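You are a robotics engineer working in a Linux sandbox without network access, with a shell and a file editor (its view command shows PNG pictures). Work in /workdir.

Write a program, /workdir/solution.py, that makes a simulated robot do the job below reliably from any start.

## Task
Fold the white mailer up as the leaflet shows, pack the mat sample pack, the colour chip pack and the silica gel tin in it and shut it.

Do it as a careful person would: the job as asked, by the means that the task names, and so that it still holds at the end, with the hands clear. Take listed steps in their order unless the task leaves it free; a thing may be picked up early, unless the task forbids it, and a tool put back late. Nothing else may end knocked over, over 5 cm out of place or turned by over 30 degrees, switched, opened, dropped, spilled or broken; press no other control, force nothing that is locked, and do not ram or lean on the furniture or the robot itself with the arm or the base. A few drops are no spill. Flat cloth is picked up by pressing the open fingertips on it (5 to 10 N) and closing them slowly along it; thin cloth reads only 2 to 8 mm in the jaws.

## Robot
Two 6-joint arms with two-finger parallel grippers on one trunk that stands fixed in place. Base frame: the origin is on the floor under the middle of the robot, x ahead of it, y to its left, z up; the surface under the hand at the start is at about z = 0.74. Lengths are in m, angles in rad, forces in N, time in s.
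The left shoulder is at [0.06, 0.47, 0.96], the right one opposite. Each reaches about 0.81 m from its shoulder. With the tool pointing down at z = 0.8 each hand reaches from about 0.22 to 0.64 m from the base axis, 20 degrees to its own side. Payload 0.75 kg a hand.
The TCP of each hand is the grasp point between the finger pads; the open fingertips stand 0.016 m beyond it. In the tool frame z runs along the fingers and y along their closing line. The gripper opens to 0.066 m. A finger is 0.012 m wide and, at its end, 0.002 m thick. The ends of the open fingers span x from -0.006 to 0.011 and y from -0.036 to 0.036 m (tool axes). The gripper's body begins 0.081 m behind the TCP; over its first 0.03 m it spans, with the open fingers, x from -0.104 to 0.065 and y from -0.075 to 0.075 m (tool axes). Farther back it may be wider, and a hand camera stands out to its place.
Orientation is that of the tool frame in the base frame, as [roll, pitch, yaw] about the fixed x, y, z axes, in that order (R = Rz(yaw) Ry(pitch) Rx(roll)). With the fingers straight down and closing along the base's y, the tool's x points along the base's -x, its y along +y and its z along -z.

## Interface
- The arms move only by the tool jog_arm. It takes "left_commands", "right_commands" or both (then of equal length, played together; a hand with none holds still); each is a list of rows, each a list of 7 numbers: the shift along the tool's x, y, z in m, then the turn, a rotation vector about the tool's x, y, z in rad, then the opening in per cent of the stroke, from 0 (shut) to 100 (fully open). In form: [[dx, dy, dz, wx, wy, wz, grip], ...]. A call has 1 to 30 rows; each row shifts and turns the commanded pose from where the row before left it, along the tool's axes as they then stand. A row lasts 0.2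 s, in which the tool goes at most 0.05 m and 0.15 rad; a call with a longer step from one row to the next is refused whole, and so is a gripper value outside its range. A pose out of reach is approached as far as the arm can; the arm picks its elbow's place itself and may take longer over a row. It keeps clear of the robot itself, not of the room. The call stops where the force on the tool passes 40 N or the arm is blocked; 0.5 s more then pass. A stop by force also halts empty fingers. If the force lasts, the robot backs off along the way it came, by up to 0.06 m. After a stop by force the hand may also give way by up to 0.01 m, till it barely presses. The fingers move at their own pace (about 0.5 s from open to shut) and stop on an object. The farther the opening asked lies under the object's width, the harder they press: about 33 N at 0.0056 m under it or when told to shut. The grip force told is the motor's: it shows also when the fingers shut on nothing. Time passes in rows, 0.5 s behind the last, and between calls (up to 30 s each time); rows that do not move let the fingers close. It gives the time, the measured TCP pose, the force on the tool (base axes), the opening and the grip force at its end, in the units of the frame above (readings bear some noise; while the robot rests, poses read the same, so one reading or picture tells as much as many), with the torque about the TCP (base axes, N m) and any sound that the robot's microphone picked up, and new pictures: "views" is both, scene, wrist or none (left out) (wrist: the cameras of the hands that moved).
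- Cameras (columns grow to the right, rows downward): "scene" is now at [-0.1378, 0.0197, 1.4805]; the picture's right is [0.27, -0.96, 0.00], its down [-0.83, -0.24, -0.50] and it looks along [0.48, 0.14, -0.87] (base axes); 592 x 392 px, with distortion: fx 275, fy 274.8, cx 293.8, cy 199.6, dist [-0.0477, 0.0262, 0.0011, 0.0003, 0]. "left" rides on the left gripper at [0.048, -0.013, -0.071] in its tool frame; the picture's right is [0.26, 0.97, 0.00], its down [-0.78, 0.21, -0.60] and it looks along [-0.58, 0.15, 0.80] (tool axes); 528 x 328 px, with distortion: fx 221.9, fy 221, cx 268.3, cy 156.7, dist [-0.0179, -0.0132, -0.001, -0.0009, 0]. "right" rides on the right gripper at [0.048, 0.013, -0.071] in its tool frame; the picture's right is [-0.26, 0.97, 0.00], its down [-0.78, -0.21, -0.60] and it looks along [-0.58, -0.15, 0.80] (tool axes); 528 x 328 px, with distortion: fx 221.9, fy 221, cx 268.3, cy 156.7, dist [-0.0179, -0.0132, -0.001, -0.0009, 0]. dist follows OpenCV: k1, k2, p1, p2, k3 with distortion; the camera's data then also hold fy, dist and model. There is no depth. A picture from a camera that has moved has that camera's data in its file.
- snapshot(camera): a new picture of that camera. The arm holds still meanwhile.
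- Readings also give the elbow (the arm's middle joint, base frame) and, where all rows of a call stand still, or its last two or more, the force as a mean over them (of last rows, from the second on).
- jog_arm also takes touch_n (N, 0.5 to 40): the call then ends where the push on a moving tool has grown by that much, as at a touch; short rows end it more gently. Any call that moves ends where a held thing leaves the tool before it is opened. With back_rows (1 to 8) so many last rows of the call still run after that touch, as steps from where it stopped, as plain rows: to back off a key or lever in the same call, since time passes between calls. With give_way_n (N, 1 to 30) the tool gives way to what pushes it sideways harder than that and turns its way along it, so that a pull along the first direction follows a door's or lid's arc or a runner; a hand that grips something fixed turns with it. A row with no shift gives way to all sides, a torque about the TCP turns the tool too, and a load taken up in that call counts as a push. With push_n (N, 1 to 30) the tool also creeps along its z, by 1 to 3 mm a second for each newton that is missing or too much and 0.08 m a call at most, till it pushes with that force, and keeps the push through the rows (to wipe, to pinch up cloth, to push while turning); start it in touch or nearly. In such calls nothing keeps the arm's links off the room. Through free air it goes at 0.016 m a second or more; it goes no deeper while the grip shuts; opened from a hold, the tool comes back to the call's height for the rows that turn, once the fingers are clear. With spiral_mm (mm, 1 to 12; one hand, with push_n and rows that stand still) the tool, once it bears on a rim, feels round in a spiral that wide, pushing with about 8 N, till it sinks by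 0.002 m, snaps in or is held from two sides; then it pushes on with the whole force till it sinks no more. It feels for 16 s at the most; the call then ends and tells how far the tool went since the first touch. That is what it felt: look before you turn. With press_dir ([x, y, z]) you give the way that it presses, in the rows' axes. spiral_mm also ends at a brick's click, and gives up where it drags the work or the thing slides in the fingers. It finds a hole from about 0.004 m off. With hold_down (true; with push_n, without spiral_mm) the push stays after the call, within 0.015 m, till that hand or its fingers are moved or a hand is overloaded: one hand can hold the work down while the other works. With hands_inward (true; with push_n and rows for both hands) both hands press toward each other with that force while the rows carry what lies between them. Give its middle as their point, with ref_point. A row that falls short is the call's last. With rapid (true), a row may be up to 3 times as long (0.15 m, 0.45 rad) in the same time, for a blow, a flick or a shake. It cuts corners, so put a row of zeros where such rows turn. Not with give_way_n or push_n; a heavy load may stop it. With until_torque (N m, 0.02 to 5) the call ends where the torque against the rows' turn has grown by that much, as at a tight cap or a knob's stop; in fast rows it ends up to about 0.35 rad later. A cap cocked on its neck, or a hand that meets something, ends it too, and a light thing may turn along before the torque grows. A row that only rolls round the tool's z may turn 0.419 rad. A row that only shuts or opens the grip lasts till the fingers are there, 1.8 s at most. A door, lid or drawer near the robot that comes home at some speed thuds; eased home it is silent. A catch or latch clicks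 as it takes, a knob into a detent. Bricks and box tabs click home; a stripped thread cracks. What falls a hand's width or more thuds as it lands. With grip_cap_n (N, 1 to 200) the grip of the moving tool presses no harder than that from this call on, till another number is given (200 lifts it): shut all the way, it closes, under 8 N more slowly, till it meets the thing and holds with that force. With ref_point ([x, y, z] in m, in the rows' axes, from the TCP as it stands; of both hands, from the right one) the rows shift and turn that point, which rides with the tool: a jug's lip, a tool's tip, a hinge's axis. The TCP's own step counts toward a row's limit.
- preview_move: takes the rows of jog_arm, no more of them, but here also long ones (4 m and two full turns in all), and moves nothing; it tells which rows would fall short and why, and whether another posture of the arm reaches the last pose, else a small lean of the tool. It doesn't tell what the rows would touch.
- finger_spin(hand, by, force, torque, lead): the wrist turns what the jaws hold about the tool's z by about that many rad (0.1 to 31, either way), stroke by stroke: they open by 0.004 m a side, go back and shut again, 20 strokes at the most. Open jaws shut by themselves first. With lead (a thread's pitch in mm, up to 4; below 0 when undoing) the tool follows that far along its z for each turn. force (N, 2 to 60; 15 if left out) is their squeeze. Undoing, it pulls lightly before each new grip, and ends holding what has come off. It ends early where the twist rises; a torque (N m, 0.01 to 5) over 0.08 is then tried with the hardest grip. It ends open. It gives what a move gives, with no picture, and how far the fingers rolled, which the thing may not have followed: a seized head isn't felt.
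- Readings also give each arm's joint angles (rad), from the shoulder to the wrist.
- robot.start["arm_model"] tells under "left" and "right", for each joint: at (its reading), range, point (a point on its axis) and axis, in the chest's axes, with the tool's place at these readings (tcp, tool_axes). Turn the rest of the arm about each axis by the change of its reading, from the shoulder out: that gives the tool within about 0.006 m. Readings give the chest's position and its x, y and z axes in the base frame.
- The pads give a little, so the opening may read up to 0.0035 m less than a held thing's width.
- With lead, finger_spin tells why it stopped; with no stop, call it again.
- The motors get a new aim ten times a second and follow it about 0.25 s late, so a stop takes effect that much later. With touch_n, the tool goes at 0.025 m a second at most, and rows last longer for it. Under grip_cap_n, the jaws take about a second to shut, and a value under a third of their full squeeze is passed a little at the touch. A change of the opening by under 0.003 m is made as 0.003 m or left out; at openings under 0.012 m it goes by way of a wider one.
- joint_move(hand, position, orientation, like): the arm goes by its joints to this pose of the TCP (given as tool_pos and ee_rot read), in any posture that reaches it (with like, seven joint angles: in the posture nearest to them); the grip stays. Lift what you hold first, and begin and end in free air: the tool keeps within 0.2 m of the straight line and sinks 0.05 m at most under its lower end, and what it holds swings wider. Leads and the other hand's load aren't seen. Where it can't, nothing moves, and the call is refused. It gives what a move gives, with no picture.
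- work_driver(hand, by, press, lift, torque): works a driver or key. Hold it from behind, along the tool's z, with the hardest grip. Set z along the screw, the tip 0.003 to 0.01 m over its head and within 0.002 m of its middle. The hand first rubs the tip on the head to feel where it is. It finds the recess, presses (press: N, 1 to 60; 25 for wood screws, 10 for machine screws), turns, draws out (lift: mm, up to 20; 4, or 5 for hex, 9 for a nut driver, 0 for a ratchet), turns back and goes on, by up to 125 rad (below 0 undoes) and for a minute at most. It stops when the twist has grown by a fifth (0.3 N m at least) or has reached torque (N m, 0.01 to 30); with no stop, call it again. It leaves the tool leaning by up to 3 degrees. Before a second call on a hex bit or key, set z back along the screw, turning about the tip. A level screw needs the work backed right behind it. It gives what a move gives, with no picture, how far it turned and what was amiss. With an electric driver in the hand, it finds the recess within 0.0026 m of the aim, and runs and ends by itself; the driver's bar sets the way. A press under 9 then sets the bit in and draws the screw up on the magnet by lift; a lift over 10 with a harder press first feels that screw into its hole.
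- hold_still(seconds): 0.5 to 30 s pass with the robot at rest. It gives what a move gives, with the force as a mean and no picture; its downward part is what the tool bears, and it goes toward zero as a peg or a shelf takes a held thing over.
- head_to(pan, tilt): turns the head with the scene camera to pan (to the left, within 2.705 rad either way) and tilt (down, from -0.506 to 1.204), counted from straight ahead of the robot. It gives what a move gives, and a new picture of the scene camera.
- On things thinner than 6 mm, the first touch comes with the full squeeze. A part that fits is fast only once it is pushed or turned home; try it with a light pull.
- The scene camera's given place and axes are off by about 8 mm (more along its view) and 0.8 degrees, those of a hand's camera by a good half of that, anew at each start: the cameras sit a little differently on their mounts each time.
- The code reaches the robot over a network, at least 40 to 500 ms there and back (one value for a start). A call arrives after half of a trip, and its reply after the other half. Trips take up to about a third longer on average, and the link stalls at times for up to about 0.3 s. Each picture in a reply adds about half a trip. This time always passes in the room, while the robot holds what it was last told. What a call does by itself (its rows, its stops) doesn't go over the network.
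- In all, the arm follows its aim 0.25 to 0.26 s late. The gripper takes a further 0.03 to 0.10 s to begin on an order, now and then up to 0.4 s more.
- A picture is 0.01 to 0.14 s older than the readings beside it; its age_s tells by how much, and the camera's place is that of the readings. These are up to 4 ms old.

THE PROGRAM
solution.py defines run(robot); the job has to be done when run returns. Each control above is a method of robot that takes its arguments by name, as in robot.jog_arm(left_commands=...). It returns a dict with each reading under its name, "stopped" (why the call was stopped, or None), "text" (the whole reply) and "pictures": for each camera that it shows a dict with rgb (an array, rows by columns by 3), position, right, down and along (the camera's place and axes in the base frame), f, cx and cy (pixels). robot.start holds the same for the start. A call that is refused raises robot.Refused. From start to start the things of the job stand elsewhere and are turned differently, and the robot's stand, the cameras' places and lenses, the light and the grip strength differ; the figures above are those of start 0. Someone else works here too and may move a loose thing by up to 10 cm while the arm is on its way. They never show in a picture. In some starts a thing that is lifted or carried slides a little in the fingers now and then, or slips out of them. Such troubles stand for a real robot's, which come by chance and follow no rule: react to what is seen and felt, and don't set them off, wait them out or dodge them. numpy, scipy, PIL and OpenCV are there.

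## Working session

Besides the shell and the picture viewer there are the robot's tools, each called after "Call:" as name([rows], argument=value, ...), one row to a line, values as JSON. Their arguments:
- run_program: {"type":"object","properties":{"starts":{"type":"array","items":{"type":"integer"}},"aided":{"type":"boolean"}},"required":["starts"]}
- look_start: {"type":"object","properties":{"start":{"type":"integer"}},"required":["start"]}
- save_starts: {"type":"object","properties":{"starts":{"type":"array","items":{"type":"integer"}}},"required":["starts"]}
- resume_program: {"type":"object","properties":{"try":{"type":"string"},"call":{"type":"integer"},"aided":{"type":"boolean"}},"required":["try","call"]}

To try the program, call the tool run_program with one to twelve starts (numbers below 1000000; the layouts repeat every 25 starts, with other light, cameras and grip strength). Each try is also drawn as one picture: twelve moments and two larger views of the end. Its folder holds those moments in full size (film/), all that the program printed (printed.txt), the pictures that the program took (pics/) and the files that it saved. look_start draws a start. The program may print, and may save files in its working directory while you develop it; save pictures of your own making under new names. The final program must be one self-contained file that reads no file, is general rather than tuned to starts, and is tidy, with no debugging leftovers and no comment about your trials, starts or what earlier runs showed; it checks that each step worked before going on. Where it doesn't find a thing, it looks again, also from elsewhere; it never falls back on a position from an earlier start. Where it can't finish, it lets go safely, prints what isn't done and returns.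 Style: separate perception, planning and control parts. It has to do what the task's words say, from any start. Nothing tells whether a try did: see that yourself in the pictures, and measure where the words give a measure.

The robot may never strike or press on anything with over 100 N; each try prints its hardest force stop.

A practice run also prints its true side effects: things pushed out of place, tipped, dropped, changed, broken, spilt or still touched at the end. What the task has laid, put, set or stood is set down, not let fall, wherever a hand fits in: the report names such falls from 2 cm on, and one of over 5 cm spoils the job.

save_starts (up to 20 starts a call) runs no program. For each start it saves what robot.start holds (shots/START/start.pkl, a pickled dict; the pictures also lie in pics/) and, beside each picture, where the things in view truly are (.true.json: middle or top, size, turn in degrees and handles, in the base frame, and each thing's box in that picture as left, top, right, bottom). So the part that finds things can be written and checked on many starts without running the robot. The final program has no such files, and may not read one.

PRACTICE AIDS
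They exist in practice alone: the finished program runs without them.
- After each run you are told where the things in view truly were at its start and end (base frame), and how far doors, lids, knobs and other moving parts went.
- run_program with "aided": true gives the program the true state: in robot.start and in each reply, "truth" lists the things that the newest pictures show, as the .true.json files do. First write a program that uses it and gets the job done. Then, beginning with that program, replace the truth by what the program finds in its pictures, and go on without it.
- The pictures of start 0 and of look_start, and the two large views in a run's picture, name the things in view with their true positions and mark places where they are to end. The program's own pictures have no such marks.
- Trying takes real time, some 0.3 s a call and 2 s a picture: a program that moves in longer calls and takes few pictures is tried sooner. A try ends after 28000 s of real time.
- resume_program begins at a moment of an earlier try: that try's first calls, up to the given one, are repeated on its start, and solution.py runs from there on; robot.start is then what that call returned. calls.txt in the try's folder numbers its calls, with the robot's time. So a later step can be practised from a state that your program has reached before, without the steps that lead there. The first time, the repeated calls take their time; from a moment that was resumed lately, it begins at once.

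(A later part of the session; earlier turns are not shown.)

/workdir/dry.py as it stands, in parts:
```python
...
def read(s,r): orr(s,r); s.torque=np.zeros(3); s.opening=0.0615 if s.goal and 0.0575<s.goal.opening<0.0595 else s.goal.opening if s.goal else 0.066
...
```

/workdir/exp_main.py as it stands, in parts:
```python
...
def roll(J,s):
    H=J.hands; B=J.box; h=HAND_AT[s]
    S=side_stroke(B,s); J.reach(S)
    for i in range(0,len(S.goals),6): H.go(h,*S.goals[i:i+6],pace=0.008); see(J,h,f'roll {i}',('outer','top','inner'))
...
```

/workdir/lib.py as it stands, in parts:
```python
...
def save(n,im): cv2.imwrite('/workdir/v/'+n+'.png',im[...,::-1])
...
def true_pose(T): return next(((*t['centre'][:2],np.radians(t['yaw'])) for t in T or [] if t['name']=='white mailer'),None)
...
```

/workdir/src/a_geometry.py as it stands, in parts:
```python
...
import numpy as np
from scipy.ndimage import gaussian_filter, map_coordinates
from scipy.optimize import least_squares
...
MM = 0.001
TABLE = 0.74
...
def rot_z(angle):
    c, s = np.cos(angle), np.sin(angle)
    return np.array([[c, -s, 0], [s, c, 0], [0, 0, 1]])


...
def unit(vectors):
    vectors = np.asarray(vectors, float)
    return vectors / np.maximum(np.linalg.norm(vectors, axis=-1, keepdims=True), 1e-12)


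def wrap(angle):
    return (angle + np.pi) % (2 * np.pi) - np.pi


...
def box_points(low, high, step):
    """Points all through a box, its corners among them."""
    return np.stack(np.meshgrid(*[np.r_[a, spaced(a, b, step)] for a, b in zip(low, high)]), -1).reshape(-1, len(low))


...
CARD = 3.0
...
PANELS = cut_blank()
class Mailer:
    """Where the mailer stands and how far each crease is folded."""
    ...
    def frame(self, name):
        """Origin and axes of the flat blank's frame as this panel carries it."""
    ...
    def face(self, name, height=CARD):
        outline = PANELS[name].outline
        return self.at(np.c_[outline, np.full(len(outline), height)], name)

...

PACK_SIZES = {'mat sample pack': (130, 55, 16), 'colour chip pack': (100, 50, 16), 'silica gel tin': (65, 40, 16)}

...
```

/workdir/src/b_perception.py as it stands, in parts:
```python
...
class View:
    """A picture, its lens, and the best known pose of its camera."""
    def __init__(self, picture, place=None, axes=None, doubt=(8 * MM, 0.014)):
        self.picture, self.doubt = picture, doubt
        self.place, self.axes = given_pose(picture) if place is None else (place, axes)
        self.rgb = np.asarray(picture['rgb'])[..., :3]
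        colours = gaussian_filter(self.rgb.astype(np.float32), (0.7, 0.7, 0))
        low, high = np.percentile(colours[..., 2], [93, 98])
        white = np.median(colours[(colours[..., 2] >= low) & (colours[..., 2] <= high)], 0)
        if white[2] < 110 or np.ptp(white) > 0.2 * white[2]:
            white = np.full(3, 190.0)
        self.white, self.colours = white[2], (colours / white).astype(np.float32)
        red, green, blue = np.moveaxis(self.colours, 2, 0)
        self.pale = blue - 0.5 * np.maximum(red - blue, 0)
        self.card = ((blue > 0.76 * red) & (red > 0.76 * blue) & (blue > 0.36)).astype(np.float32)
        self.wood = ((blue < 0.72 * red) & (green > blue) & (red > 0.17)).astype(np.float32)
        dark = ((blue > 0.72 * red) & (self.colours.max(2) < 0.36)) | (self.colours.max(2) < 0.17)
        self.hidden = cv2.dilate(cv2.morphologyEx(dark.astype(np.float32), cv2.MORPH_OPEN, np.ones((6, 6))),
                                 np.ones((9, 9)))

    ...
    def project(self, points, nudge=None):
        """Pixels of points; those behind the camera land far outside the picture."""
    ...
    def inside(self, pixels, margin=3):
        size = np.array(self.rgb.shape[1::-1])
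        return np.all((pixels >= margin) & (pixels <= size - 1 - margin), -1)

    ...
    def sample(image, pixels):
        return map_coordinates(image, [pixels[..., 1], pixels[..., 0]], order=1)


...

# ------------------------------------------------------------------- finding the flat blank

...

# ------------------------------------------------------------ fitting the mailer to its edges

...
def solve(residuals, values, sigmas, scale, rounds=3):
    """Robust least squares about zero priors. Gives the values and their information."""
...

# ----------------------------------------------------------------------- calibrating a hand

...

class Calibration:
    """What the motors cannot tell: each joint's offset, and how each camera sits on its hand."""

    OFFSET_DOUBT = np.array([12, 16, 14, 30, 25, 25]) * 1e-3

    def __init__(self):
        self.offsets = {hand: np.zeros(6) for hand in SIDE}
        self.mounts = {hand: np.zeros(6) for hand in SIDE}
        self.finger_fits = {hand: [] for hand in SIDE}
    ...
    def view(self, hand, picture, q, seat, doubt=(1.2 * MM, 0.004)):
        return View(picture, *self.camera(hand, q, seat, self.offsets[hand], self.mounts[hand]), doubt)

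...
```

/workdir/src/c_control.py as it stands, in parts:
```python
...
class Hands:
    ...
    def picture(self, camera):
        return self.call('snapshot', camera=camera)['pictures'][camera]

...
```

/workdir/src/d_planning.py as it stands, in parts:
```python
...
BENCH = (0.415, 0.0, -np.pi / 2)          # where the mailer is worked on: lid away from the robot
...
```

View /workdir/start0/pics/000_scene.png

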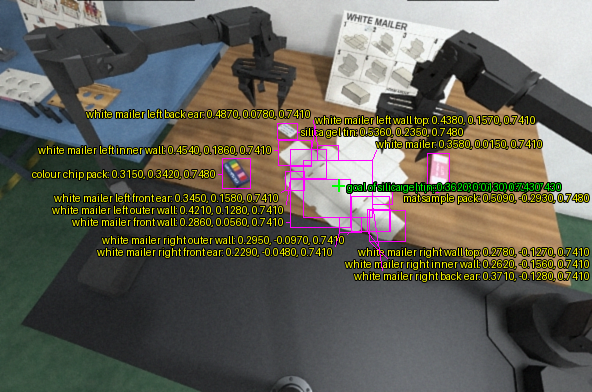

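```bash
cd /workdir
cat shots/3/pics/*scene.true.json | python -c "
import json,sys
d=json.load(sys.stdin)
d=d if isinstance(d,list) else d.get('things',d)
for t in d:
    if 'mailer ' not in t['name']: print(t)
"
cat > t.py <<'E'
from lib import *
import os
ims=[]
for s in range(25):
    d=pickle.load(open(f'shots/{s}/start.pkl','rb'))
    for c in ('left','right'):
        f=glob.glob(f'shots/{s}/pics/*{c}.true.json')
        T=json.load(open(f[0])); T=T if isinstance(T,list) else T['things']
        for t in T:
            if t['name'] in PACK_SIZES:
                v=View(d['pictures'][c]); u=v.project(np.array(t['centre'])); 
                if v.inside(u,40) and not v.hidden[int(u[1]),int(u[0])]:
                    x,y=u.astype(int); ims.append((t['name'],cv2.resize(v.rgb[y-40:y+40,x-40:x+40],None,fx=2,fy=2,interpolation=cv2.INTER_CUBIC)))
ims.sort(key=lambda t:t[0]); print(len(ims)); I=[i for _,i in ims][::max(1,len(ims)//24)][:24]; I+= [I[0]*0]*(24-len(I))
save('a',np.vstack([np.hstack(I[k:k+8]) for k in (0,8,16)]))
E
python t.py
```

```text
{'name': 'white mailer', 'centre': [0.395, 0.149, 0.741], 'size': [0.196, 0.105, 0.003], 'yaw': 96.0, 'tilt': 0, 'foot_top_z': [0.74, 0.743], 'box': [218, 187, 288, 219]}
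{'name': 'mat sample pack', 'centre': [0.427, -0.337, 0.748], 'size': [0.13, 0.055, 0.016], 'yaw': 158.0, 'tilt': 0, 'foot_top_z': [0.74, 0.756], 'box': [406, 188, 429, 225]}
{'name': 'colour chip pack', 'centre': [0.317, 0.409, 0.748], 'size': [0.1, 0.05, 0.016], 'yaw': -133.0, 'tilt': 0, 'foot_top_z': [0.74, 0.756], 'box': [140, 200, 175, 235]}
{'name': 'silica gel tin', 'centre': [0.507, 0.401, 0.748], 'size': [0.065, 0.04, 0.016], 'yaw': 135.0, 'tilt': 0, 'foot_top_z': [0.74, 0.756], 'box': [167, 157, 192, 176]}
53
```

View /workdir/v/a.png

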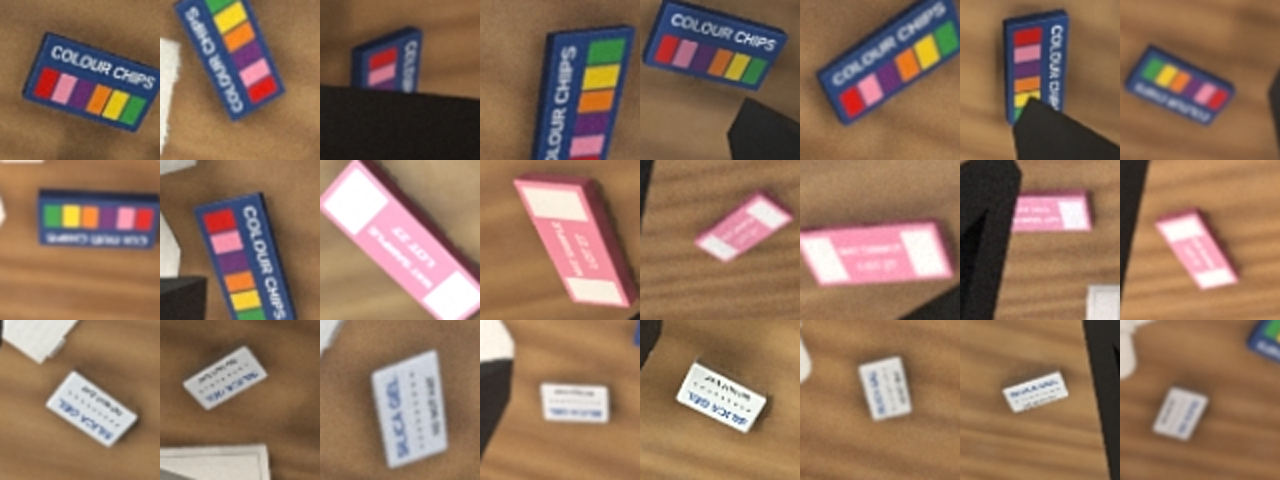

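```bash
cd /workdir; python - <<'E'
import re
p='src/a_geometry.py'; s=open(p).read()
i=s.index("PACK_SIZES = ")
s=s[:i]+'''MAT, CHIPS, TIN = 'mat sample pack', 'colour chip pack', 'silica gel tin'
PACK_SIZES = {MAT: (130, 55, 16), CHIPS: (100, 50, 16), TIN: (65, 40, 16)}


class Pack:
    """A box-shaped thing that lies flat, its underside at the height floor, its length along yaw."""

    def __init__(self, name, x, y, yaw, floor=TABLE):
        self.name, self.x, self.y, self.yaw, self.floor = name, x, y, yaw, floor
        self.size = np.array(PACK_SIZES[name]) * MM
        self.origin, self.axes = np.array([x, y, floor]), rot_z(yaw)

    def placed(self, x, y, yaw):
        return Pack(self.name, x, y, yaw, self.floor)

    def cloud(self, step=1.0):
        half = self.size * [0.5, 0.5, 0]
        return self.origin + box_points(-half, self.size - half, step) @ self.axes.T

    def gap(self, points):
        """How far the nearest of some points is from it, seen from above."""
        beyond = np.abs((points - self.origin) @ self.axes[:, :2]) - self.size[:2] / 2
        return np.linalg.norm(np.maximum(beyond, 0), axis=1).min()
'''
open(p,'w').write(s)

p='src/b_perception.py'; s=open(p).read()
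a=s.index("# ------------------------------------------------------------------- finding the flat blank"); b=s.index("# ------------------------------------------------------------ fitting the mailer to its edges")
s=s[:a]+'''# ---------------------------------------------------------------- finding things roughly

def table_grid(step, height, near=None, reach=0.0):
    """Points of a level grid over the table, or round a place on it; rows run along x, columns along y."""
    low, high = ((-0.1, -0.7), (0.95, 0.7)) if near is None else (near[:2] - reach, near[:2] + reach)
    x, y = np.meshgrid(*[np.arange(a, b, step) for a, b in zip(low, high)], indexing='ij')
    return np.stack([x, y, np.full(x.shape, height)], -1)


def best_match(grid, allowed, inside, outside, shapes, rim):
    """Slide shapes over a grid, and find where one best covers the first evidence and is ringed by the second.

    Each shape is a set of convex polygons. Gives the score, the grid's point and the shape's number.
    """
    step, best = grid[1, 0, 0] - grid[0, 0, 0], (-np.inf, None, 0)
    ring = np.ones((2 * round(rim / step) + 1,) * 2, np.uint8)
    for number, polygons in enumerate(shapes):
        half = int((max(np.abs(polygon[:, :2]).max() for polygon in polygons) + rim) / step) + 2
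        shape = np.zeros((2 * half + 1,) * 2, np.uint8)
        for polygon in polygons:
            cv2.fillConvexPoly(shape, np.round((polygon[:, 1::-1] / step + half) * 8).astype(np.int32), 1, shift=3)
        score = allowed * sum(
            cv2.filter2D(evidence, -1, (mask / mask.sum()).astype(np.float32), borderType=cv2.BORDER_CONSTANT)
            for evidence, mask in ((inside, shape), (outside, cv2.dilate(shape, ring) - shape)))
        spot = np.unravel_index(score.argmax(), score.shape)
        best = max(best, (score[spot], grid[spot], number), key=lambda option: option[0])
    return best


def find_mailer(view, mailer, reach=None, swing=12):
    """The rough pose of a mailer of known shape, by its silhouette, and how much is in evidence (0 to 1).

    With reach it is sought only that far from its last place, and turned by no more than swing degrees.
    """
    grid = table_grid(5 * MM, TABLE + CARD * MM)
    pixels = view.project(grid)
    evidence = (view.sample(view.card, pixels) - view.sample(view.wood, pixels)) / 2
    allowed = True if reach is None else np.linalg.norm(grid - mailer.origin, axis=-1) < reach
    yaws = mailer.yaw + np.radians(np.arange(0, 360, 3) if reach is None else np.arange(-swing, swing + 1, 3))

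    def cast(points):
        rays = points - view.place
        return view.place + rays * (grid[0, 0, 2] - view.place[2]) / rays[:, 2:] - mailer.origin

    turned = [mailer.placed(mailer.x, mailer.y, yaw) for yaw in yaws]
    score, spot, number = best_match(grid, allowed, evidence, -evidence,
                                     [[cast(shape.face(name)) for name in PANELS] for shape in turned], 20 * MM)
    return (mailer if spot is None else mailer.placed(*spot[:2], wrap(yaws[number]))), score


def silhouette(view, mailer):
    """One where the mailer covers the picture, else zero."""
    mask = np.zeros(view.rgb.shape[:2], np.float32)
    for name in PANELS:
        cv2.fillConvexPoly(mask, np.round(np.clip(view.project(mailer.face(name)), -3e3, 3e3)).astype(np.int32), 1)
    return mask


def pack_colour(view, name):
    """How strongly each pixel has a pack's colour; above one it is taken to have it."""
    red, green, blue = np.moveaxis(view.colours, 2, 0)
    if name == MAT:
        return np.minimum(red - green, 3 * (blue - green) + 0.12 * red) / (0.04 + 0.13 * red)
    if name == CHIPS:
        return (blue - red) / (0.05 + 0.22 * blue)
    return np.minimum(view.pale / 0.36, 4.2 * (np.minimum(red, green) / np.maximum(blue, 0.01) - 0.45))


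def find_pack(view, name, mailer, near=None, floor=TABLE):
    """A pack's pose by its colour and size, or None; near is where it was seen last."""
    pack = Pack(name, 0, 0, 0, floor)
    grid = table_grid(3 * MM, floor + pack.size[2], np.array([0.45, 0]) if near is None else near.origin,
                      0.62 if near is None else 0.2)
    grid = grid[(grid[:, 0, 0] > 0.1) & (grid[:, 0, 0] < 0.85)]
    pixels = view.project(grid)
    own = (pack_colour(view, name) > 1).astype(np.float32)
    inside, outside = own, -own
    if name == TIN:
        inside = own * view.card * (1 - silhouette(view, mailer)) - (pack_colour(view, MAT) > 1)
        outside = (view.wood - 1) * (1 - 0.7 * np.maximum(silhouette(view, mailer), view.hidden))
    yaws = np.radians(np.arange(0, 180, 6))
    shapes = [[pack.placed(0, 0, yaw).cloud()[[0, 2, 6, 4]]] for yaw in yaws]
    inside, outside = (view.sample(evidence.astype(np.float32), pixels) for evidence in (inside, outside))
    score, spot, number = best_match(grid, view.inside(pixels), inside, outside, shapes, 15 * MM)
    return fit_pack(view, pack.placed(*spot[:2], yaws[number])) if score > 0.25 else None


'''+s[b:]
a=s.index("# ----------------------------------------------------------------------- calibrating a hand"); b=s.index("class Calibration:")
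s=s[:a]+'''# ------------------------------------------------------- fitting packs and fingers to their edges

def seek_hull(view, corners, image, width, least, nudge=None, wanted=lambda i, j: True):
    """Where an image falls off most steeply near the outline of a convex body.

    Gives for each find the body's point as a mix of its corners, the pixel and the normal; and the number sought.
    """
    pixels, steps = view.project(corners, nudge), np.arange(-width, width + 0.1, 0.25)
    hull = cv2.convexHull(pixels.astype(np.float32), returnPoints=False)[:, 0]
    mixes, normals = [np.zeros((0, len(corners)))], [np.zeros((0, 2))]
    for i, j in zip(hull, np.roll(hull, -1)):
        length = np.linalg.norm(pixels[j] - pixels[i])
        if wanted(i, j) and length < 2000:
            parts = np.arange(3, length - 2.5, 2.5)[:, None] / length
            mixes.append((1 - parts) * np.eye(len(corners))[i] + parts * np.eye(len(corners))[j])
            normal = unit(pixels[j] - pixels[i])[::-1] * [1, -1]
            normals.append(np.tile(normal * np.sign(normal @ (pixels[i] - pixels.mean(0))), (len(parts), 1)))
    mixes, normals = np.vstack(mixes), np.vstack(normals)
    line = view.project(mixes @ corners, nudge)[:, None] + steps[:, None] * normals[:, None]
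    profile, shown = view.sample(image, line), view.inside(line, 0).all(1)
    falls = profile[:, :-4] - profile[:, 4:]
    found = shown & (falls.max(1) > least)
    return mixes[found], line[np.arange(len(line)), falls.argmax(1) + 2][found], normals[found], len(mixes)


def fit_pack(view, pack):
    """A pack fitted to its outline, or None if that does not show. Of the tin only the label is seen."""
    def model(values):
        return pack.placed(*(values + [pack.x, pack.y, pack.yaw]))

    def corners(values):
        return model(values).cloud()[1::2] if pack.name == TIN else model(values).cloud()

    def residuals(values):
        return np.sum((view.project(mixes @ corners(values)) - targets) * normals, 1)

    image, values = np.clip(pack_colour(view, pack.name), -0.5, 2.5), np.zeros(3)
    pixel = view.picture['f'] * MM / np.linalg.norm(pack.origin - view.place)
    for width in np.maximum(np.array([8, 5, 3]) * pixel, 2.5):
        mixes, targets, normals, sought = seek_hull(view, corners(values), image, width, 0.12)
        clear = view.sample(view.hidden, targets + 3 * normals) < 0.5
        mixes, targets, normals = mixes[clear], targets[clear], normals[clear]
        if len(mixes) < 6:
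            return None
        values = solve(residuals, values, np.array([6 * MM, 6 * MM, 0.12]), width / 4)[0]
    return model(values) if np.sum(np.abs(residuals(values)) < max(1.2, 1.5 * pixel)) > 0.4 * sought else None


def fit_fingers(view, opening):
    """The nudge of a hand's camera that lays the open fingers on their outline.

    The view's pose is given in the tool frame. Gives the nudge and its information.
    """
    dark = -gaussian_filter(np.minimum(view.rgb.max(2), 0.55 * view.white).astype(np.float32), 0.8)
    nudge, sigmas = np.zeros(6), np.repeat([3.5 * MM, 0.006], 3)
    for width in (16, 10, 6, 3, 3):
        finds = []
        for corners in (finger_corners(opening, side) for side in (1, -1)):
            mixes, *edges, _ = seek_hull(view, corners, dark, width, 14, nudge, lambda i, j: min(i, j) < 4)
            finds.append((mixes @ corners, *edges))
        points, targets, normals = map(np.vstack, zip(*finds))
        if len(points) < 30:
            return np.zeros(6), np.diag(sigmas ** -2.0)
        nudge, information = solve(lambda n: np.sum((view.project(points, n) - targets) * normals, 1),
                                   nudge, sigmas, width / 3)
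    return nudge, information


# ----------------------------------------------------------------------- calibrating a hand

'''+s[b:]
open(p,'w').write(s)
E
cat > t.py <<'E'
from lib import *
print(Pack(MAT,0,0,0).cloud()*1000)
for s in range(25):
    d=pickle.load(open(f'shots/{s}/start.pkl','rb')); o=[]
    for c in ('scene','left','right'):
        T=json.load(open(glob.glob(f'shots/{s}/pics/*{c}.true.json')[0])); T=T if isinstance(T,list) else T['things']
        if c=='scene': TT={t['name']:t for t in T}; B=Mailer(*true_pose(T))
        v=View(d['pictures'][c])
        if c=='scene':
            t0=time.time(); b,sc=find_mailer(v,Mailer(.4,0,0)); o.append(f'B{sc:.2f} {(b.origin-B.origin)[:2]*1000} {np.degrees(wrap(b.yaw-B.yaw)):.0f}'.replace('  ',' ')); B2=b
        for n in PACK_SIZES:
            t=TT.get(n)
            if c!='scene' and (t is None or not v.inside(v.project(np.array(t['centre'])),5)): continue
            t0=time.time(); p=find_pack(v,n,B2)
            o.append(f'{c[0]}{n[0]}:'+('None' if p is None else 'FOUND?' if t is None else f"{(p.x-t['centre'][0])*1000:.0f},{(p.y-t['centre'][1])*1000:.0f},{(np.degrees(p.yaw)-t['yaw']+90)%180-90:.0f}")+('' if t else '(hid)'))
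    print(s,*o)
print(time.time()-t0)
E
python t.py
```

```text
Still running in the background as job /tmp/bash_jobs.1000/4deb4f155a0d (pid 9501).
```

```bash
cat /tmp/bash_jobs.1000/4deb4f155a0d/stdout; top -bn1 | head -12
```

```text
top - 23:05:34 up  5:41,  0 users,  load average: 1.00, 0.88, 0.49
Tasks: 82 total, 2 running, 80 sleep, 0 d-sleep, 0 stopped, 0 zombie
%Cpu(s): 47.8 us,  4.3 sy,  0.0 ni, 45.7 id,  0.0 wa,  0.0 hi,  2.2 si,  0.0 st 
MiB Mem :   3984.7 total,   3512.4 free,    404.3 used,    288.1 buff/cache     
MiB Swap:      0.0 total,      0.0 free,      0.0 used.   3580.4 avail Mem 

  PID USER      PR  NI    VIRT    RES    SHR S  %CPU  %MEM     TIME+ COMMAND
 9505 agent     20   0  519664 125364  56264 R  97.3   3.1   9:44.70 python3.13
    1 root      10 -10   63464  12332   9204 S   0.0   0.3   0:39.52 process_a+
    2 root      20   0       0      0      0 S   0.0   0.0   0:00.03 kthreadd
    3 root      20   0       0      0      0 S   0.0   0.0   0:00.00 pool_work+
    4 root       0 -20       0      0      0 I   0.0   0.0   0:00.00 kworker/R+
```

```bash
kill -- -$(cat /tmp/bash_jobs.1000/4deb4f155a0d/pid); cd /workdir; sed -i 's/for s in range(25):/for s in range(int(sys.argv[1])):/' t.py; timeout 100 python -u -m cProfile -s tottime t.py 1 2>&1 | head -30
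```

```text
[[-65.  -27.5 740. ]
 [-65.  -27.5 756. ]
 [ 65.  -27.5 740. ]
 [ 65.  -27.5 756. ]
 [-65.   27.5 740. ]
 [-65.   27.5 756. ]
 [ 65.   27.5 740. ]
 [ 65.   27.5 756. ]]
0 B0.82 [2. 5.] -1 sm:1,-3,1 sc:-2,8,-8 ss:2,3,-2 ls:1,9,2 rm:11,-30,-2 rs:None
2.6536242961883545
         1073895 function calls (1055023 primitive calls) in 26.382 seconds

   Ordered by: internal time

   ncalls  tottime  percall  cumtime  percall filename:lineno(function)
      600   22.135    0.037   22.135    0.037 {filter2D}
    45732    0.303    0.000    0.303    0.000 {method 'reduce' of 'numpy.ufunc' objects}
    21009    0.215    0.000    0.591    0.000 a_geometry.py:181(depth)
    91/88    0.156    0.002    0.164    0.002 {built-in method _imp.create_dynamic}
      373    0.146    0.000    0.160    0.000 b_perception.py:33(project)
        7    0.140    0.020   22.670    3.239 b_perception.py:70(best_match)
      505    0.139    0.000    0.139    0.000 {built-in method marshal.loads}
       50    0.138    0.003    0.138    0.003 {built-in method scipy.ndimage._nd_image.geometric_transform}
      300    0.137    0.000   22.382    0.075 {built-in method builtins.sum}
        1    0.125    0.125    0.721    0.721 b_perception.py:169(__init__)
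    42301    0.112    0.000    0.277    0.000 fromnumeric.py:69(_wrapreduction)
     3560    0.092    0.000    0.124    0.000 _index_tricks_impl.py:344(__getitem__)
     1001    0.078    0.000    0.078    0.000 {method 'read' of '_io.BufferedReader' objects}
       45    0.069    0.002    0.069    0.002 {built-in method builtins.compile}
    91/71    0.066    0.001    0.205    0.003 {built-in method _imp.exec_dynamic}
```

```bash
cd /workdir; python - <<'E'
p='src/b_perception.py'; s=open(p).read()
a=s.index("    step, best = grid[1, 0, 0]"); b=s.index("def find_mailer")
s=s[:a]+'''    step, best = grid[1, 0, 0] - grid[0, 0, 0], (-np.inf, None, 0)
    half = int((max(np.abs(polygon[:, :2]).max() for polygons in shapes for polygon in polygons) + rim) / step) + 2
    size = [fft.next_fast_len(max(count, half + 1) + half, True) for count in inside.shape]
    spectra = fft.rfft2(np.array([inside, outside], np.float32), size)
    for number, polygons in enumerate(shapes):
        shape = np.zeros((2 * half + 1,) * 2, np.uint8)
        for polygon in polygons:
            cv2.fillConvexPoly(shape, np.round((half - polygon[:, 1::-1] / step) * 8).astype(np.int32), 1, shift=3)
        ring = cv2.dilate(shape, np.ones((2 * round(rim / step) + 1,) * 2, np.uint8)) - shape
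        masks = np.array([shape / shape.sum(), ring / ring.sum()], np.float32)
        score = fft.irfft2(np.sum(spectra * fft.rfft2(masks, size), 0), size)[half:, half:]
        score = score[:grid.shape[0], :grid.shape[1]] * allowed
        spot = np.unravel_index(score.argmax(), score.shape)
        best = max(best, (score[spot], grid[spot], number), key=lambda option: option[0])
    return best


'''+s[b:]
s=s.replace("grid = table_grid(3 * MM, floor + pack.size[2], np.array([0.45, 0]) if near is None else near.origin,\n                      0.62 if near is None else 0.2)","grid = table_grid(4 * MM, floor + pack.size[2], np.array([0.45, 0]) if near is None else near.origin,\n                      0.6 if near is None else 0.17)")
open(p,'w').write(s)
p='src/a_geometry.py'; s=open(p).read()
s=s.replace("from scipy.ndimage","from scipy import fft\nfrom scipy.ndimage")
open(p,'w').write(s)
E
time timeout 300 python -u t.py 25 2>&1 | tail -26
```

```text
0 B0.82 [2. 5.] -1 sm:0,-3,1 sc:None ss:2,3,-2 ls:1,9,1 rm:10,-30,-1 rs:None
1 B0.84 [-1. 12.] 0 sm:None sc:-39,8,1 ss:-9,14,-2 lc:0,10,-0 ls:-4,8,0 rm:9,5,-1
2 B0.73 [-4. -5.] 0 sm:-4,-8,1 sc:None ss:-10,-9,1 lc:None ls:-23,-23,-1 rm:1,-21,0 rs:None
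3 B0.74 [15. 21.] 0 sm:None sc:16,24,1 ss:14,23,-1 lc:-21,-16,-2 ls:-28,-23,-1 rm:7,17,3
4 B0.83 [-7. 1.] -0 sm:-9,5,2 sc:-16,-5,-0 ss:-12,-7,0 lc:5,16,4 rm:10,7,1 rc:None
5 B0.71 [2. 1.] 0 sm:-6,-3,-0 sc:1,-2,1 ss:-1,1,-0 lc:5,0,-1 ls:3,6,-1 rm:None rc:None
6 B0.80 [-16. 13.] 1 sm:-25,23,1 sc:-11,13,-1 ss:None lc:14,21,-6 ls:9,-8,-6 rm:9,-16,5
7 B0.87 [ 6. -1.] -1 sm:6,0,1 sc:None ss:10,-1,-3 ls:-12,8,-3 rm:-23,39,1 rc:None rs:-204,-38,56
8 B0.93 [2. 2.] 0 sm:3,6,2 sc:-2,-3,1 ss:-7,-3,2 lc:1,16,-1 ls:-5,13,-2 rm:None rs:None
9 B0.84 [-9. -9.] 0 sm:-10,-9,2 sc:None ss:-15,-16,1 lc:None ls:-24,-13,3 rm:-1,12,1 rs:None
10 B0.82 [-6. -6.] 1 sm:-8,-2,1 sc:None ss:-10,-8,-2 lc:5,12,-3 ls:-7,0,-3 rm:-2,0,0 rs:None
11 B0.77 [2. 7.] -2 sm:-6,5,1 sc:None ss:-2,7,1 ls:2,-2,-1 rm:9,-11,3 rc:None rs:None
12 B0.74 [16. 9.] 2 sm:None sc:None ss:9,15,1 rm:2,-26,-5
13 B0.72 [ 1. 34.] -1 sm:-1,30,2 sc:-23,14,-1 ss:-3,35,1 lc:-15,-2,-1 ls:-18,-1,1 rm:None
14 B0.89 [ 1. -10.] -1 sm:1,-16,0 sc:-28,-9,0 ss:-2,-13,-2 lc:-17,-1,1 ls:-18,0,1 rm:None rs:None
15 B0.83 [12. 9.] 0 sm:18,11,1 sc:None ss:4,5,9 lc:None ls:-18,-15,0 rm:None
16 B0.83 [-5. 7.] -0 sm:-7,10,0 sc:None ss:-5,7,1 lm:None lc:None ls:-2,-8,4 rm:None rs:None
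17 B0.81 [12. 0.] -1 sm:6,-2,-1 sc:None ss:14,-5,-1 lc:11,-18,0 ls:15,-20,-1 rm:36,1,3 rs:None
18 B0.90 [-22. 12.] 1 sm:None sc:-18,13,1 ss:-23,8,2 lm:None lc:39,54,-4 ls:42,40,-3 rm:15,-11,-1 rs:-0,-11,1
19 B0.79 [19. -7.] 2 sm:17,-8,1 sc:None ss:12,-3,2 ls:3,3,-4 rm:None
20 B0.75 [13. -9.] -2 sm:10,-13,-0 sc:None ss:4,-12,-0 lc:-15,-16,2 ls:-14,-12,2 rm:None
21 B0.83 [-11. 17.] 1 sm:None sc:-16,24,0 ss:-21,21,1 lc:None ls:None rm:None rc:None
22 B0.91 [10. 10.] 0 sm:8,7,1 sc:None ss:None lc:None ls:-23,10,3 rm:-22,43,-3 rs:None
23 B0.73 [12. 3.] -1 sm:12,5,1 sc:None ss:9,3,4 lc:-3,20,-0 ls:-1,9,-3 rm:None
24 B0.85 [4. 8.] -1 sm:2,8,-1 sc:3,8,-0 ss:2,8,-1 lc:18,7,-1 ls:16,9,-0 rm:None rc:None
0.05868697166442871
real	0m53.975s
user	0m53.868s
sys	0m0.278s
```

```bash
cd /workdir; cat > t1.py <<'E'
from lib import *
R=[]
for n,S in ((CHIPS,(0,2,7,9,10,11,15,16,19,22)),(MAT,(1,3,12,18,21,0,2,4,5,6)),(TIN,(6,22,15,1,2,3,4,5,7,9))):
    I=[]
    for s in S:
        d=pickle.load(open(f'shots/{s}/start.pkl','rb')); T=json.load(open(glob.glob(f'shots/{s}/pics/*scene.true.json')[0])); T=T if isinstance(T,list) else T['things']
        t={t['name']:t for t in T}.get(n); v=View(d['pictures']['scene'])
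        if t is None: I.append(np.zeros((256,128,3),np.uint8)); continue
        x,y=v.project(np.array(t['centre'])).astype(int); c=pack_colour(v,n); m=np.dstack([np.clip(c*100,0,255),(c>1)*255,v.hidden*255]).astype(np.uint8)
        I.append(np.vstack([cv2.resize(a[y-32:y+32,x-32:x+32],None,fx=2,fy=2,interpolation=cv2.INTER_NEAREST) for a in (v.rgb,m)]))
    R.append(np.hstack(I))
save('a',np.vstack(R))
E
python t1.py
```

```text
(no output)
```

View /workdir/v/a.png

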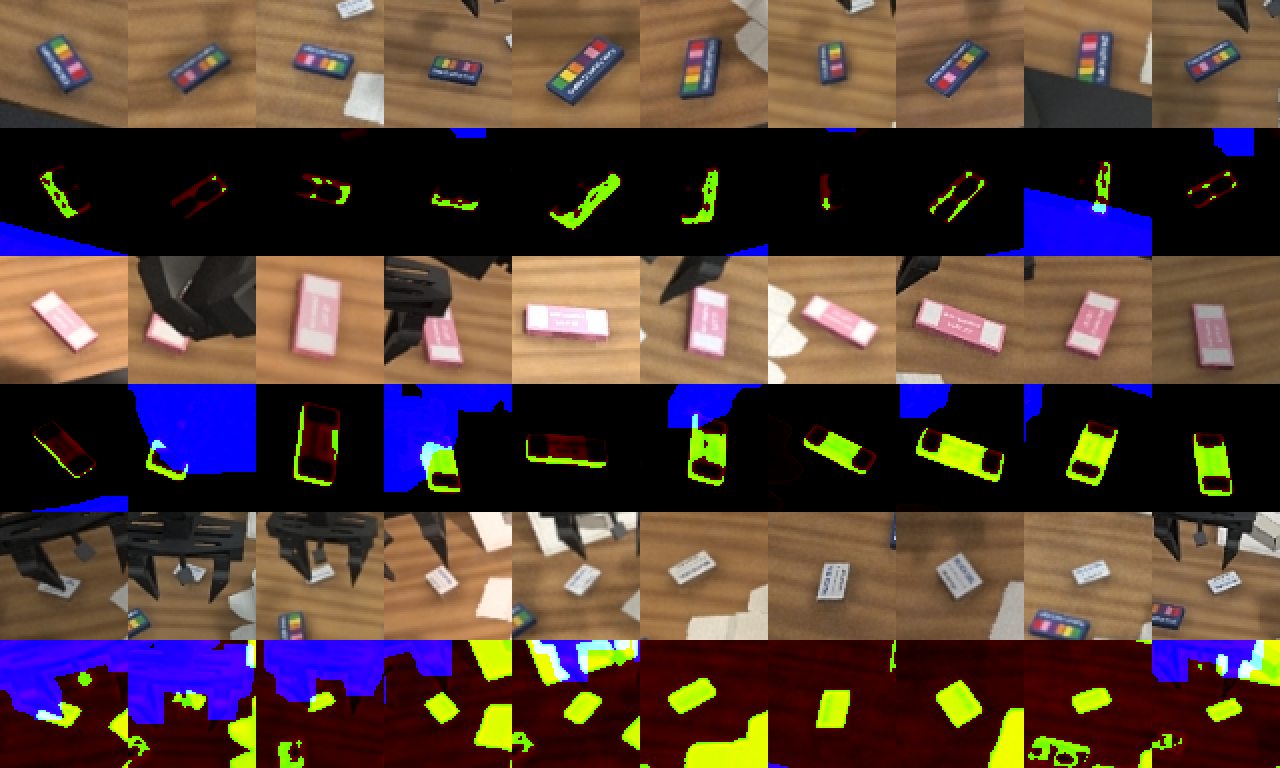

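```bash
cd /workdir; python - <<'E'
p='src/b_perception.py'; s=open(p).read()
a=s.index("def pack_colour"); b=s.index("# ------------------------------------------------------------ fitting the mailer to its edges")
s=s[:a]+'''def pack_colour(view, name):
    """How strongly each pixel has a pack's colour: pink, navy or white. From one on it is taken to have it."""
    red, green, blue = np.moveaxis(view.colours, 2, 0)
    if name == MAT:
        return np.minimum(red - green, 2 * (blue - green) + 0.1 * red) / (0.03 + 0.06 * red)
    if name == CHIPS:
        return (blue - red) / (0.025 + 0.1 * blue)
    return 5 * view.pale - 1


def find_pack(view, name, mailer, near=None):
    """The rough pose of a pack on the table, by its colour and size, or None; near is where it was seen last."""
    pack = Pack(name, 0, 0, 0)
    grid = table_grid(4 * MM, TABLE + pack.size[2], np.array([0.45, 0]) if near is None else near.origin,
                      0.6 if near is None else 0.17)
    grid = grid[(grid[:, 0, 0] > 0.1) & (grid[:, 0, 0] < 0.85)]
    pixels = view.project(grid)
    pink, navy, white = (pack_colour(view, other) > 1 for other in (MAT, CHIPS, TIN))
    known = np.maximum(view.hidden, silhouette(view, mailer) * view.card)
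    foreign = (1 - view.wood) * (1 - known)
    own = {MAT: 0.6 * white + 0.7 * pink, CHIPS: 0.7 * (view.pale < 0.6) + 0.6 * navy, TIN: white * view.card - pink}
    inside, outside = (view.sample(evidence.astype(np.float32), pixels)
                       for evidence in (foreign * own[name] - 0.3 * view.wood, -foreign - 0.25 * known))
    yaws = np.radians(np.arange(0, 180, 6))
    shapes = [[pack.placed(0, 0, yaw).cloud()[[0, 2, 6, 4]]] for yaw in yaws]
    score, spot, number = best_match(grid, view.inside(pixels), inside, outside, shapes, 16 * MM)
    pack = pack.placed(*spot[:2], yaws[number])
    return pack if score > 0.3 and coloured(view, pack) > 0.1 else None


def coloured(view, pack):
    """The share of a pack's top that shows its colour."""
    points = pack.cloud(4 * MM)
    return np.mean(view.sample(pack_colour(view, pack.name), view.project(points[points[:, 2] > pack.floor + 0.015])) > 1)


'''+s[b:]
s=s.replace("image, values = np.clip(pack_colour(view, pack.name), -0.5, 2.5), np.zeros(3)","image, values = np.clip(pack_colour(view, pack.name), -1.0, 3.0), np.zeros(3)")
s=s.replace("image, width, 0.12)","image, width, 0.25)")
s=s.replace("""        dark = ((blue > 0.72 * red) & (self.colours.max(2) < 0.36)) | (self.colours.max(2) < 0.17)
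""","""        dark = (blue < 1.4 * red + 0.04) & (self.colours.max(2) < np.where(blue > 0.72 * red, 0.36, 0.17))
""")
open(p,'w').write(s)
E
cat > t.py <<'E'
from lib import *
F=[]
for s in range(25):
    d=pickle.load(open(f'shots/{s}/start.pkl','rb')); o=[]
    for c in ('scene','left','right'):
        T=json.load(open(glob.glob(f'shots/{s}/pics/*{c}.true.json')[0])); T=T if isinstance(T,list) else T['things']
        if c=='scene': TT={t['name']:t for t in T}; B=Mailer(*true_pose(T))
        v=View(d['pictures'][c]); b,sc=find_mailer(v,B,0.1) if c!='scene' else find_mailer(v,Mailer(.4,0,0))
        for n in PACK_SIZES:
            t=TT.get(n); u=v.project(np.array(t['centre']))
            p=find_pack(v,n,b); q=p and (p if c=='scene' else fit_pack(v,p))
            if q is None:
                if v.inside(u,15): F.append((f'{s}{c[0]}{n[0]}{"F" if p else ""}',np.pad(v.rgb,((50,50),(50,50),(0,0)))[int(u[1]):int(u[1])+100,int(u[0]):int(u[0])+100]))
                continue
            e=np.array([(q.x-t['centre'][0]-b.x+B.x)*1000,(q.y-t['centre'][1]-b.y+B.y)*1000,(np.degrees(q.yaw)-t['yaw']+90)%180-90])
            if np.abs(e).max()>14: o.append(f'{c[0]}{n[0]}:{e.astype(int)}')
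    if o: print(s,*o)
print(len(F)); I=[cv2.putText(i.copy(),n,(2,12),0,.45,(0,255,0)) for n,i in F]; I+=[I[0]*0]*(-len(I)%12); save('a',np.vstack([np.hstack(I[k:k+12]) for k in range(0,len(I),12)]))
E
time timeout 400 python -u t.py 2>&1 | tail -26
```

```text
0 ls:[ 136 -172   24] rm:[18 -8 -2]
1 sc:[-17   0   1]
2 lc:[ -4 -21   0]
3 rm:[14  9  2]
4 lc:[ -3 -15   3]
5 lm:[  1 498  62]
6 ss:[  96 -545  -68] lc:[25  3 -6] ls:[ 20 -26  -5] rm:[24  1  4]
7 ls:[214 -92  46] rm:[-6 17  1]
8 lm:[-48 637 -68] ls:[  3 -14  -2]
9 lc:[-17  -3   4] ls:[-14   6   3]
10 lc:[21 -1 -2]
11 rm:[16  1  2]
12 rm:[-43  -2  -5]
13 sc:[-14  -7   2] ls:[-14   0   0]
15 rs:[ 199 -288  -25]
16 ls:[-17  -4   3]
17 lm:[135 655 -79] rm:[23 11  2]
18 sm:[-18  10  -3] lm:[-331  652  -63]
19 ls:[-66  -9  -3]
20 lc:[-98  -2   2] ls:[-97   1   1]
21 lc:[-27  12   6]
22 sc:[-32 337  52] ss:[ 213 -166   22] ls:[-23   4   3] rm:[-27  -1  -3]
33
real	1m15.533s
user	1m14.816s
sys	0m0.897s
```

View /workdir/v/a.png

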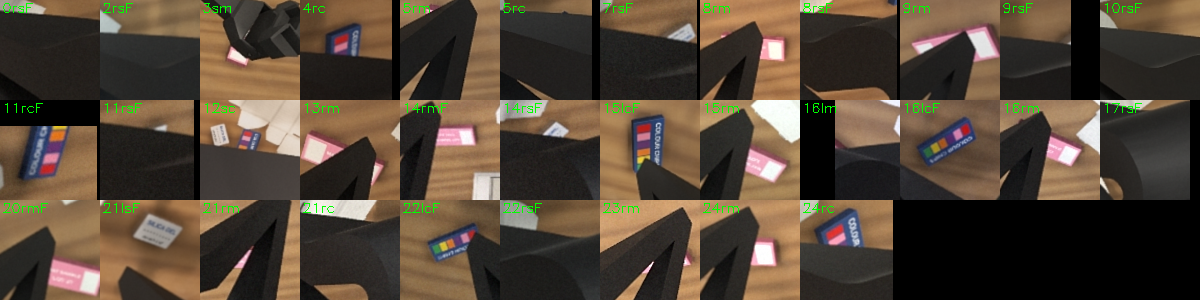

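```bash
cd /workdir; cat > t.py <<'E'
from lib import *
import lib
S=[]; bm=lib.best_match
def bm2(*a): r=bm(*a); S.append(r[0]); return r
lib.best_match=bm2
R={n:([],[]) for n in PACK_SIZES}; L={}
for s in range(25):
    d=pickle.load(open(f'shots/{s}/start.pkl','rb')); o=[]
    for c in ('scene','left','right'):
        T=json.load(open(glob.glob(f'shots/{s}/pics/*{c}.true.json')[0])); T=T if isinstance(T,list) else T['things']
        if c=='scene':
            TT={t['name']:t for t in T}; B=Mailer(*true_pose(T)); L[s]=(true_pose(T),{n:(*TT[n]['centre'][:2],np.radians(TT[n]['yaw'])) for n in PACK_SIZES})
            print(s,f'B {B.x*1000:.0f},{B.y*1000:.0f},{np.degrees(B.yaw):.0f}',*[f"{n[0]} {TT[n]['centre'][0]*1000:.0f},{TT[n]['centre'][1]*1000:.0f},{TT[n]['yaw']:.0f}" for n in PACK_SIZES],end=' | ' if s%2==0 else '\n')
        v=View(d['pictures'][c]); b,sc=find_mailer(v,B,0.1) if c!='scene' else find_mailer(v,Mailer(.4,0,0))
        for n in PACK_SIZES:
            t=TT.get(n); p=find_pack(v,n,b)
            if p: R[n][int(np.hypot(p.x-t['centre'][0],p.y-t['centre'][1])>0.08)].append((c[0],int(S[-1]*100),int(coloured(v,p)*100)))
pickle.dump(L,open('layouts.pkl','wb')); print()
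for n in R: print(n,'true',sorted(R[n][0],key=lambda t:t[1])[:12],min(t[2] for t in R[n][0]),'\n   false',sorted(R[n][1],key=lambda t:-t[1])[:10])
E
time timeout 400 python -u t.py 2>&1 | tail -26
```

```text
0 B 358,15,-119 m 509,-293,-3 c 315,342,50 s 536,235,-117 | 1 B 471,23,69 m 342,-341,-159 c 380,337,89 s 606,306,-153
2 B 324,-120,-132 m 402,-416,45 c 425,288,-54 s 511,147,-39 | 3 B 395,149,96 m 427,-337,158 c 317,409,-133 s 507,401,135
4 B 317,14,-81 m 493,-233,-106 c 463,312,12 s 326,387,12 | 5 B 268,29,-99 m 519,-276,151 c 528,235,35 s 358,313,-143
6 B 356,-43,-142 m 337,-430,-19 c 303,260,-153 s 550,212,-124 | 7 B 354,41,-92 m 621,-254,118 c 417,331,-97 s 554,305,-56
8 B 353,98,-87 m 463,-273,69 c 420,376,-178 s 547,313,-76 | 9 B 319,-71,-99 m 496,-332,89 c 458,301,87 s 563,183,127
10 B 311,-34,-94 m 466,-268,-172 c 396,365,145 s 528,152,-104 | 11 B 343,28,-139 m 356,-311,77 c 338,248,172 s 543,305,-175
12 B 364,-24,-20 m 386,-340,-8 c 227,161,173 s 252,241,-155 | 13 B 304,121,-56 m 415,-188,44 c 279,522,142 s 474,408,-151
14 B 374,20,-101 m 541,-278,-102 c 347,344,88 s 512,252,140 | 15 B 388,41,-66 m 534,-230,-137 c 456,432,26 s 631,436,129
16 B 430,-67,120 m 508,-347,46 c 353,383,-41 s 471,176,-32 | 17 B 343,160,-74 m 351,-203,-24 c 501,464,-104 s 612,362,-10
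18 B 352,3,-94 m 623,-295,3 c 281,351,123 s 416,298,15 | 19 B 326,87,-80 m 456,-218,65 c 255,383,-162 s 454,344,165
20 B 287,-6,-82 m 475,-277,54 c 326,320,149 s 436,221,26 | 21 B 351,118,-112 m 533,-353,-102 c 541,266,-85 s 442,432,78
22 B 365,-135,-84 m 478,-423,-179 c 449,233,-52 s 603,112,-112 | 23 B 273,-23,-92 m 539,-395,86 c 265,313,101 s 515,195,-83
24 B 331,57,-92 m 515,-262,73 c 494,244,26 s 415,365,150 | 
mat sample pack true [('r', 31, 38), ('s', 33, 59), ('r', 41, 50), ('r', 46, 56), ('s', 49, 67), ('r', 50, 51), ('r', 50, 60), ('r', 64, 62), ('r', 67, 61), ('r', 68, 67), ('r', 69, 67), ('s', 72, 32)] 32 
   false [('l', 34, 17), ('l', 33, 16), ('l', 33, 17), ('l', 30, 18)]
colour chip pack true [('r', 35, 21), ('s', 35, 38), ('s', 43, 48), ('r', 46, 37), ('s', 46, 52), ('s', 50, 49), ('l', 50, 56), ('l', 50, 48), ('s', 51, 45), ('s', 51, 47), ('s', 52, 55), ('s', 52, 45)] 21 
   false [('l', 89, 77), ('s', 64, 57)]
silica gel tin true [('r', 54, 76), ('l', 59, 87), ('s', 62, 79), ('r', 65, 81), ('s', 74, 96), ('s', 78, 89), ('l', 79, 85), ('l', 81, 74), ('l', 82, 83), ('s', 82, 91), ('s', 82, 98), ('s', 83, 94)] 74 
   false [('l', 71, 98), ('r', 65, 100), ('l', 65, 100), ('l', 65, 100), ('r', 63, 95), ('r', 57, 100), ('r', 56, 96), ('r', 54, 98), ('l', 54, 100), ('r', 54, 100)]
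real	1m16.349s
user	1m15.718s
sys	0m0.799s
```

```bash
cd /workdir; python - <<'E'
from lib import *
I=[pickle.load(open(f'shots/{s}/start.pkl','rb'))['pictures']['scene']['rgb'][:300] for s in (12,22,13,2)]
save('a',np.vstack([np.hstack(I[:2]),np.hstack(I[2:])]))
E
```

```text
(no output)
```

View /workdir/v/a.png

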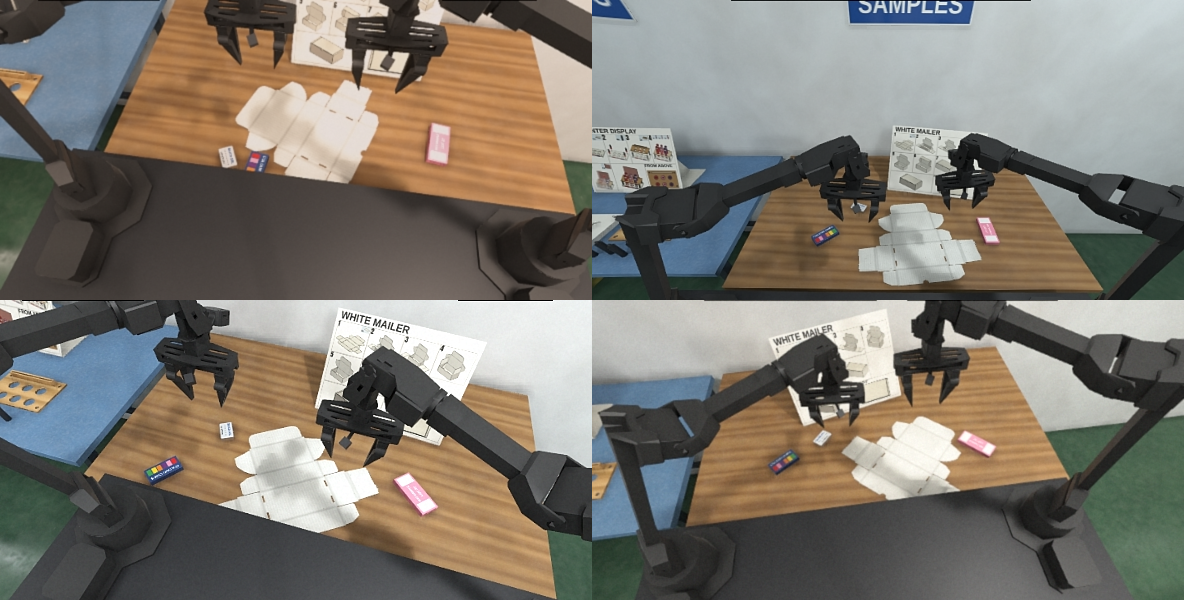

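```bash
cd /workdir; python - <<'E'
from lib import *
I=[]
for s in range(25):
    d=pickle.load(open(f'shots/{s}/start.pkl','rb')); v=View(d['pictures']['scene']); T=json.load(open(glob.glob(f'shots/{s}/pics/*scene.true.json')[0])); T=T if isinstance(T,list) else T['things']; B=Mailer(*true_pose(T)); b,_=find_mailer(v,B,0.06)
    g=table_grid(0.004,TABLE)[::-1,::-1]; g=g[(g[:,0,0]>0.5)&(g[:,0,0]<0.9)][:,75:-75]; u=v.project(g+b.origin-B.origin).astype(np.float32); im=cv2.remap(v.rgb,u[...,0],u[...,1],cv2.INTER_LINEAR)
    P=lambda p:(int((g[0,0,1]-p[1])/.004),int((g[0,0,0]-p[0])/.004))
    for n in ('tuck','lid','wing+','wing-'): cv2.polylines(im,[np.array([P(p) for p in Mailer(*BENCH).face(n)])],True,(255,0,0))
    cv2.line(im,P((.7,.4)),P((.7,.3)),(0,255,0)); cv2.putText(im,str(s),(2,12),0,.45,(0,255,0)); I.append(im)
save('a',np.vstack([np.hstack(I[k:k+5]) for k in range(0,25,5)]))
E
```

```text
(no output)
```

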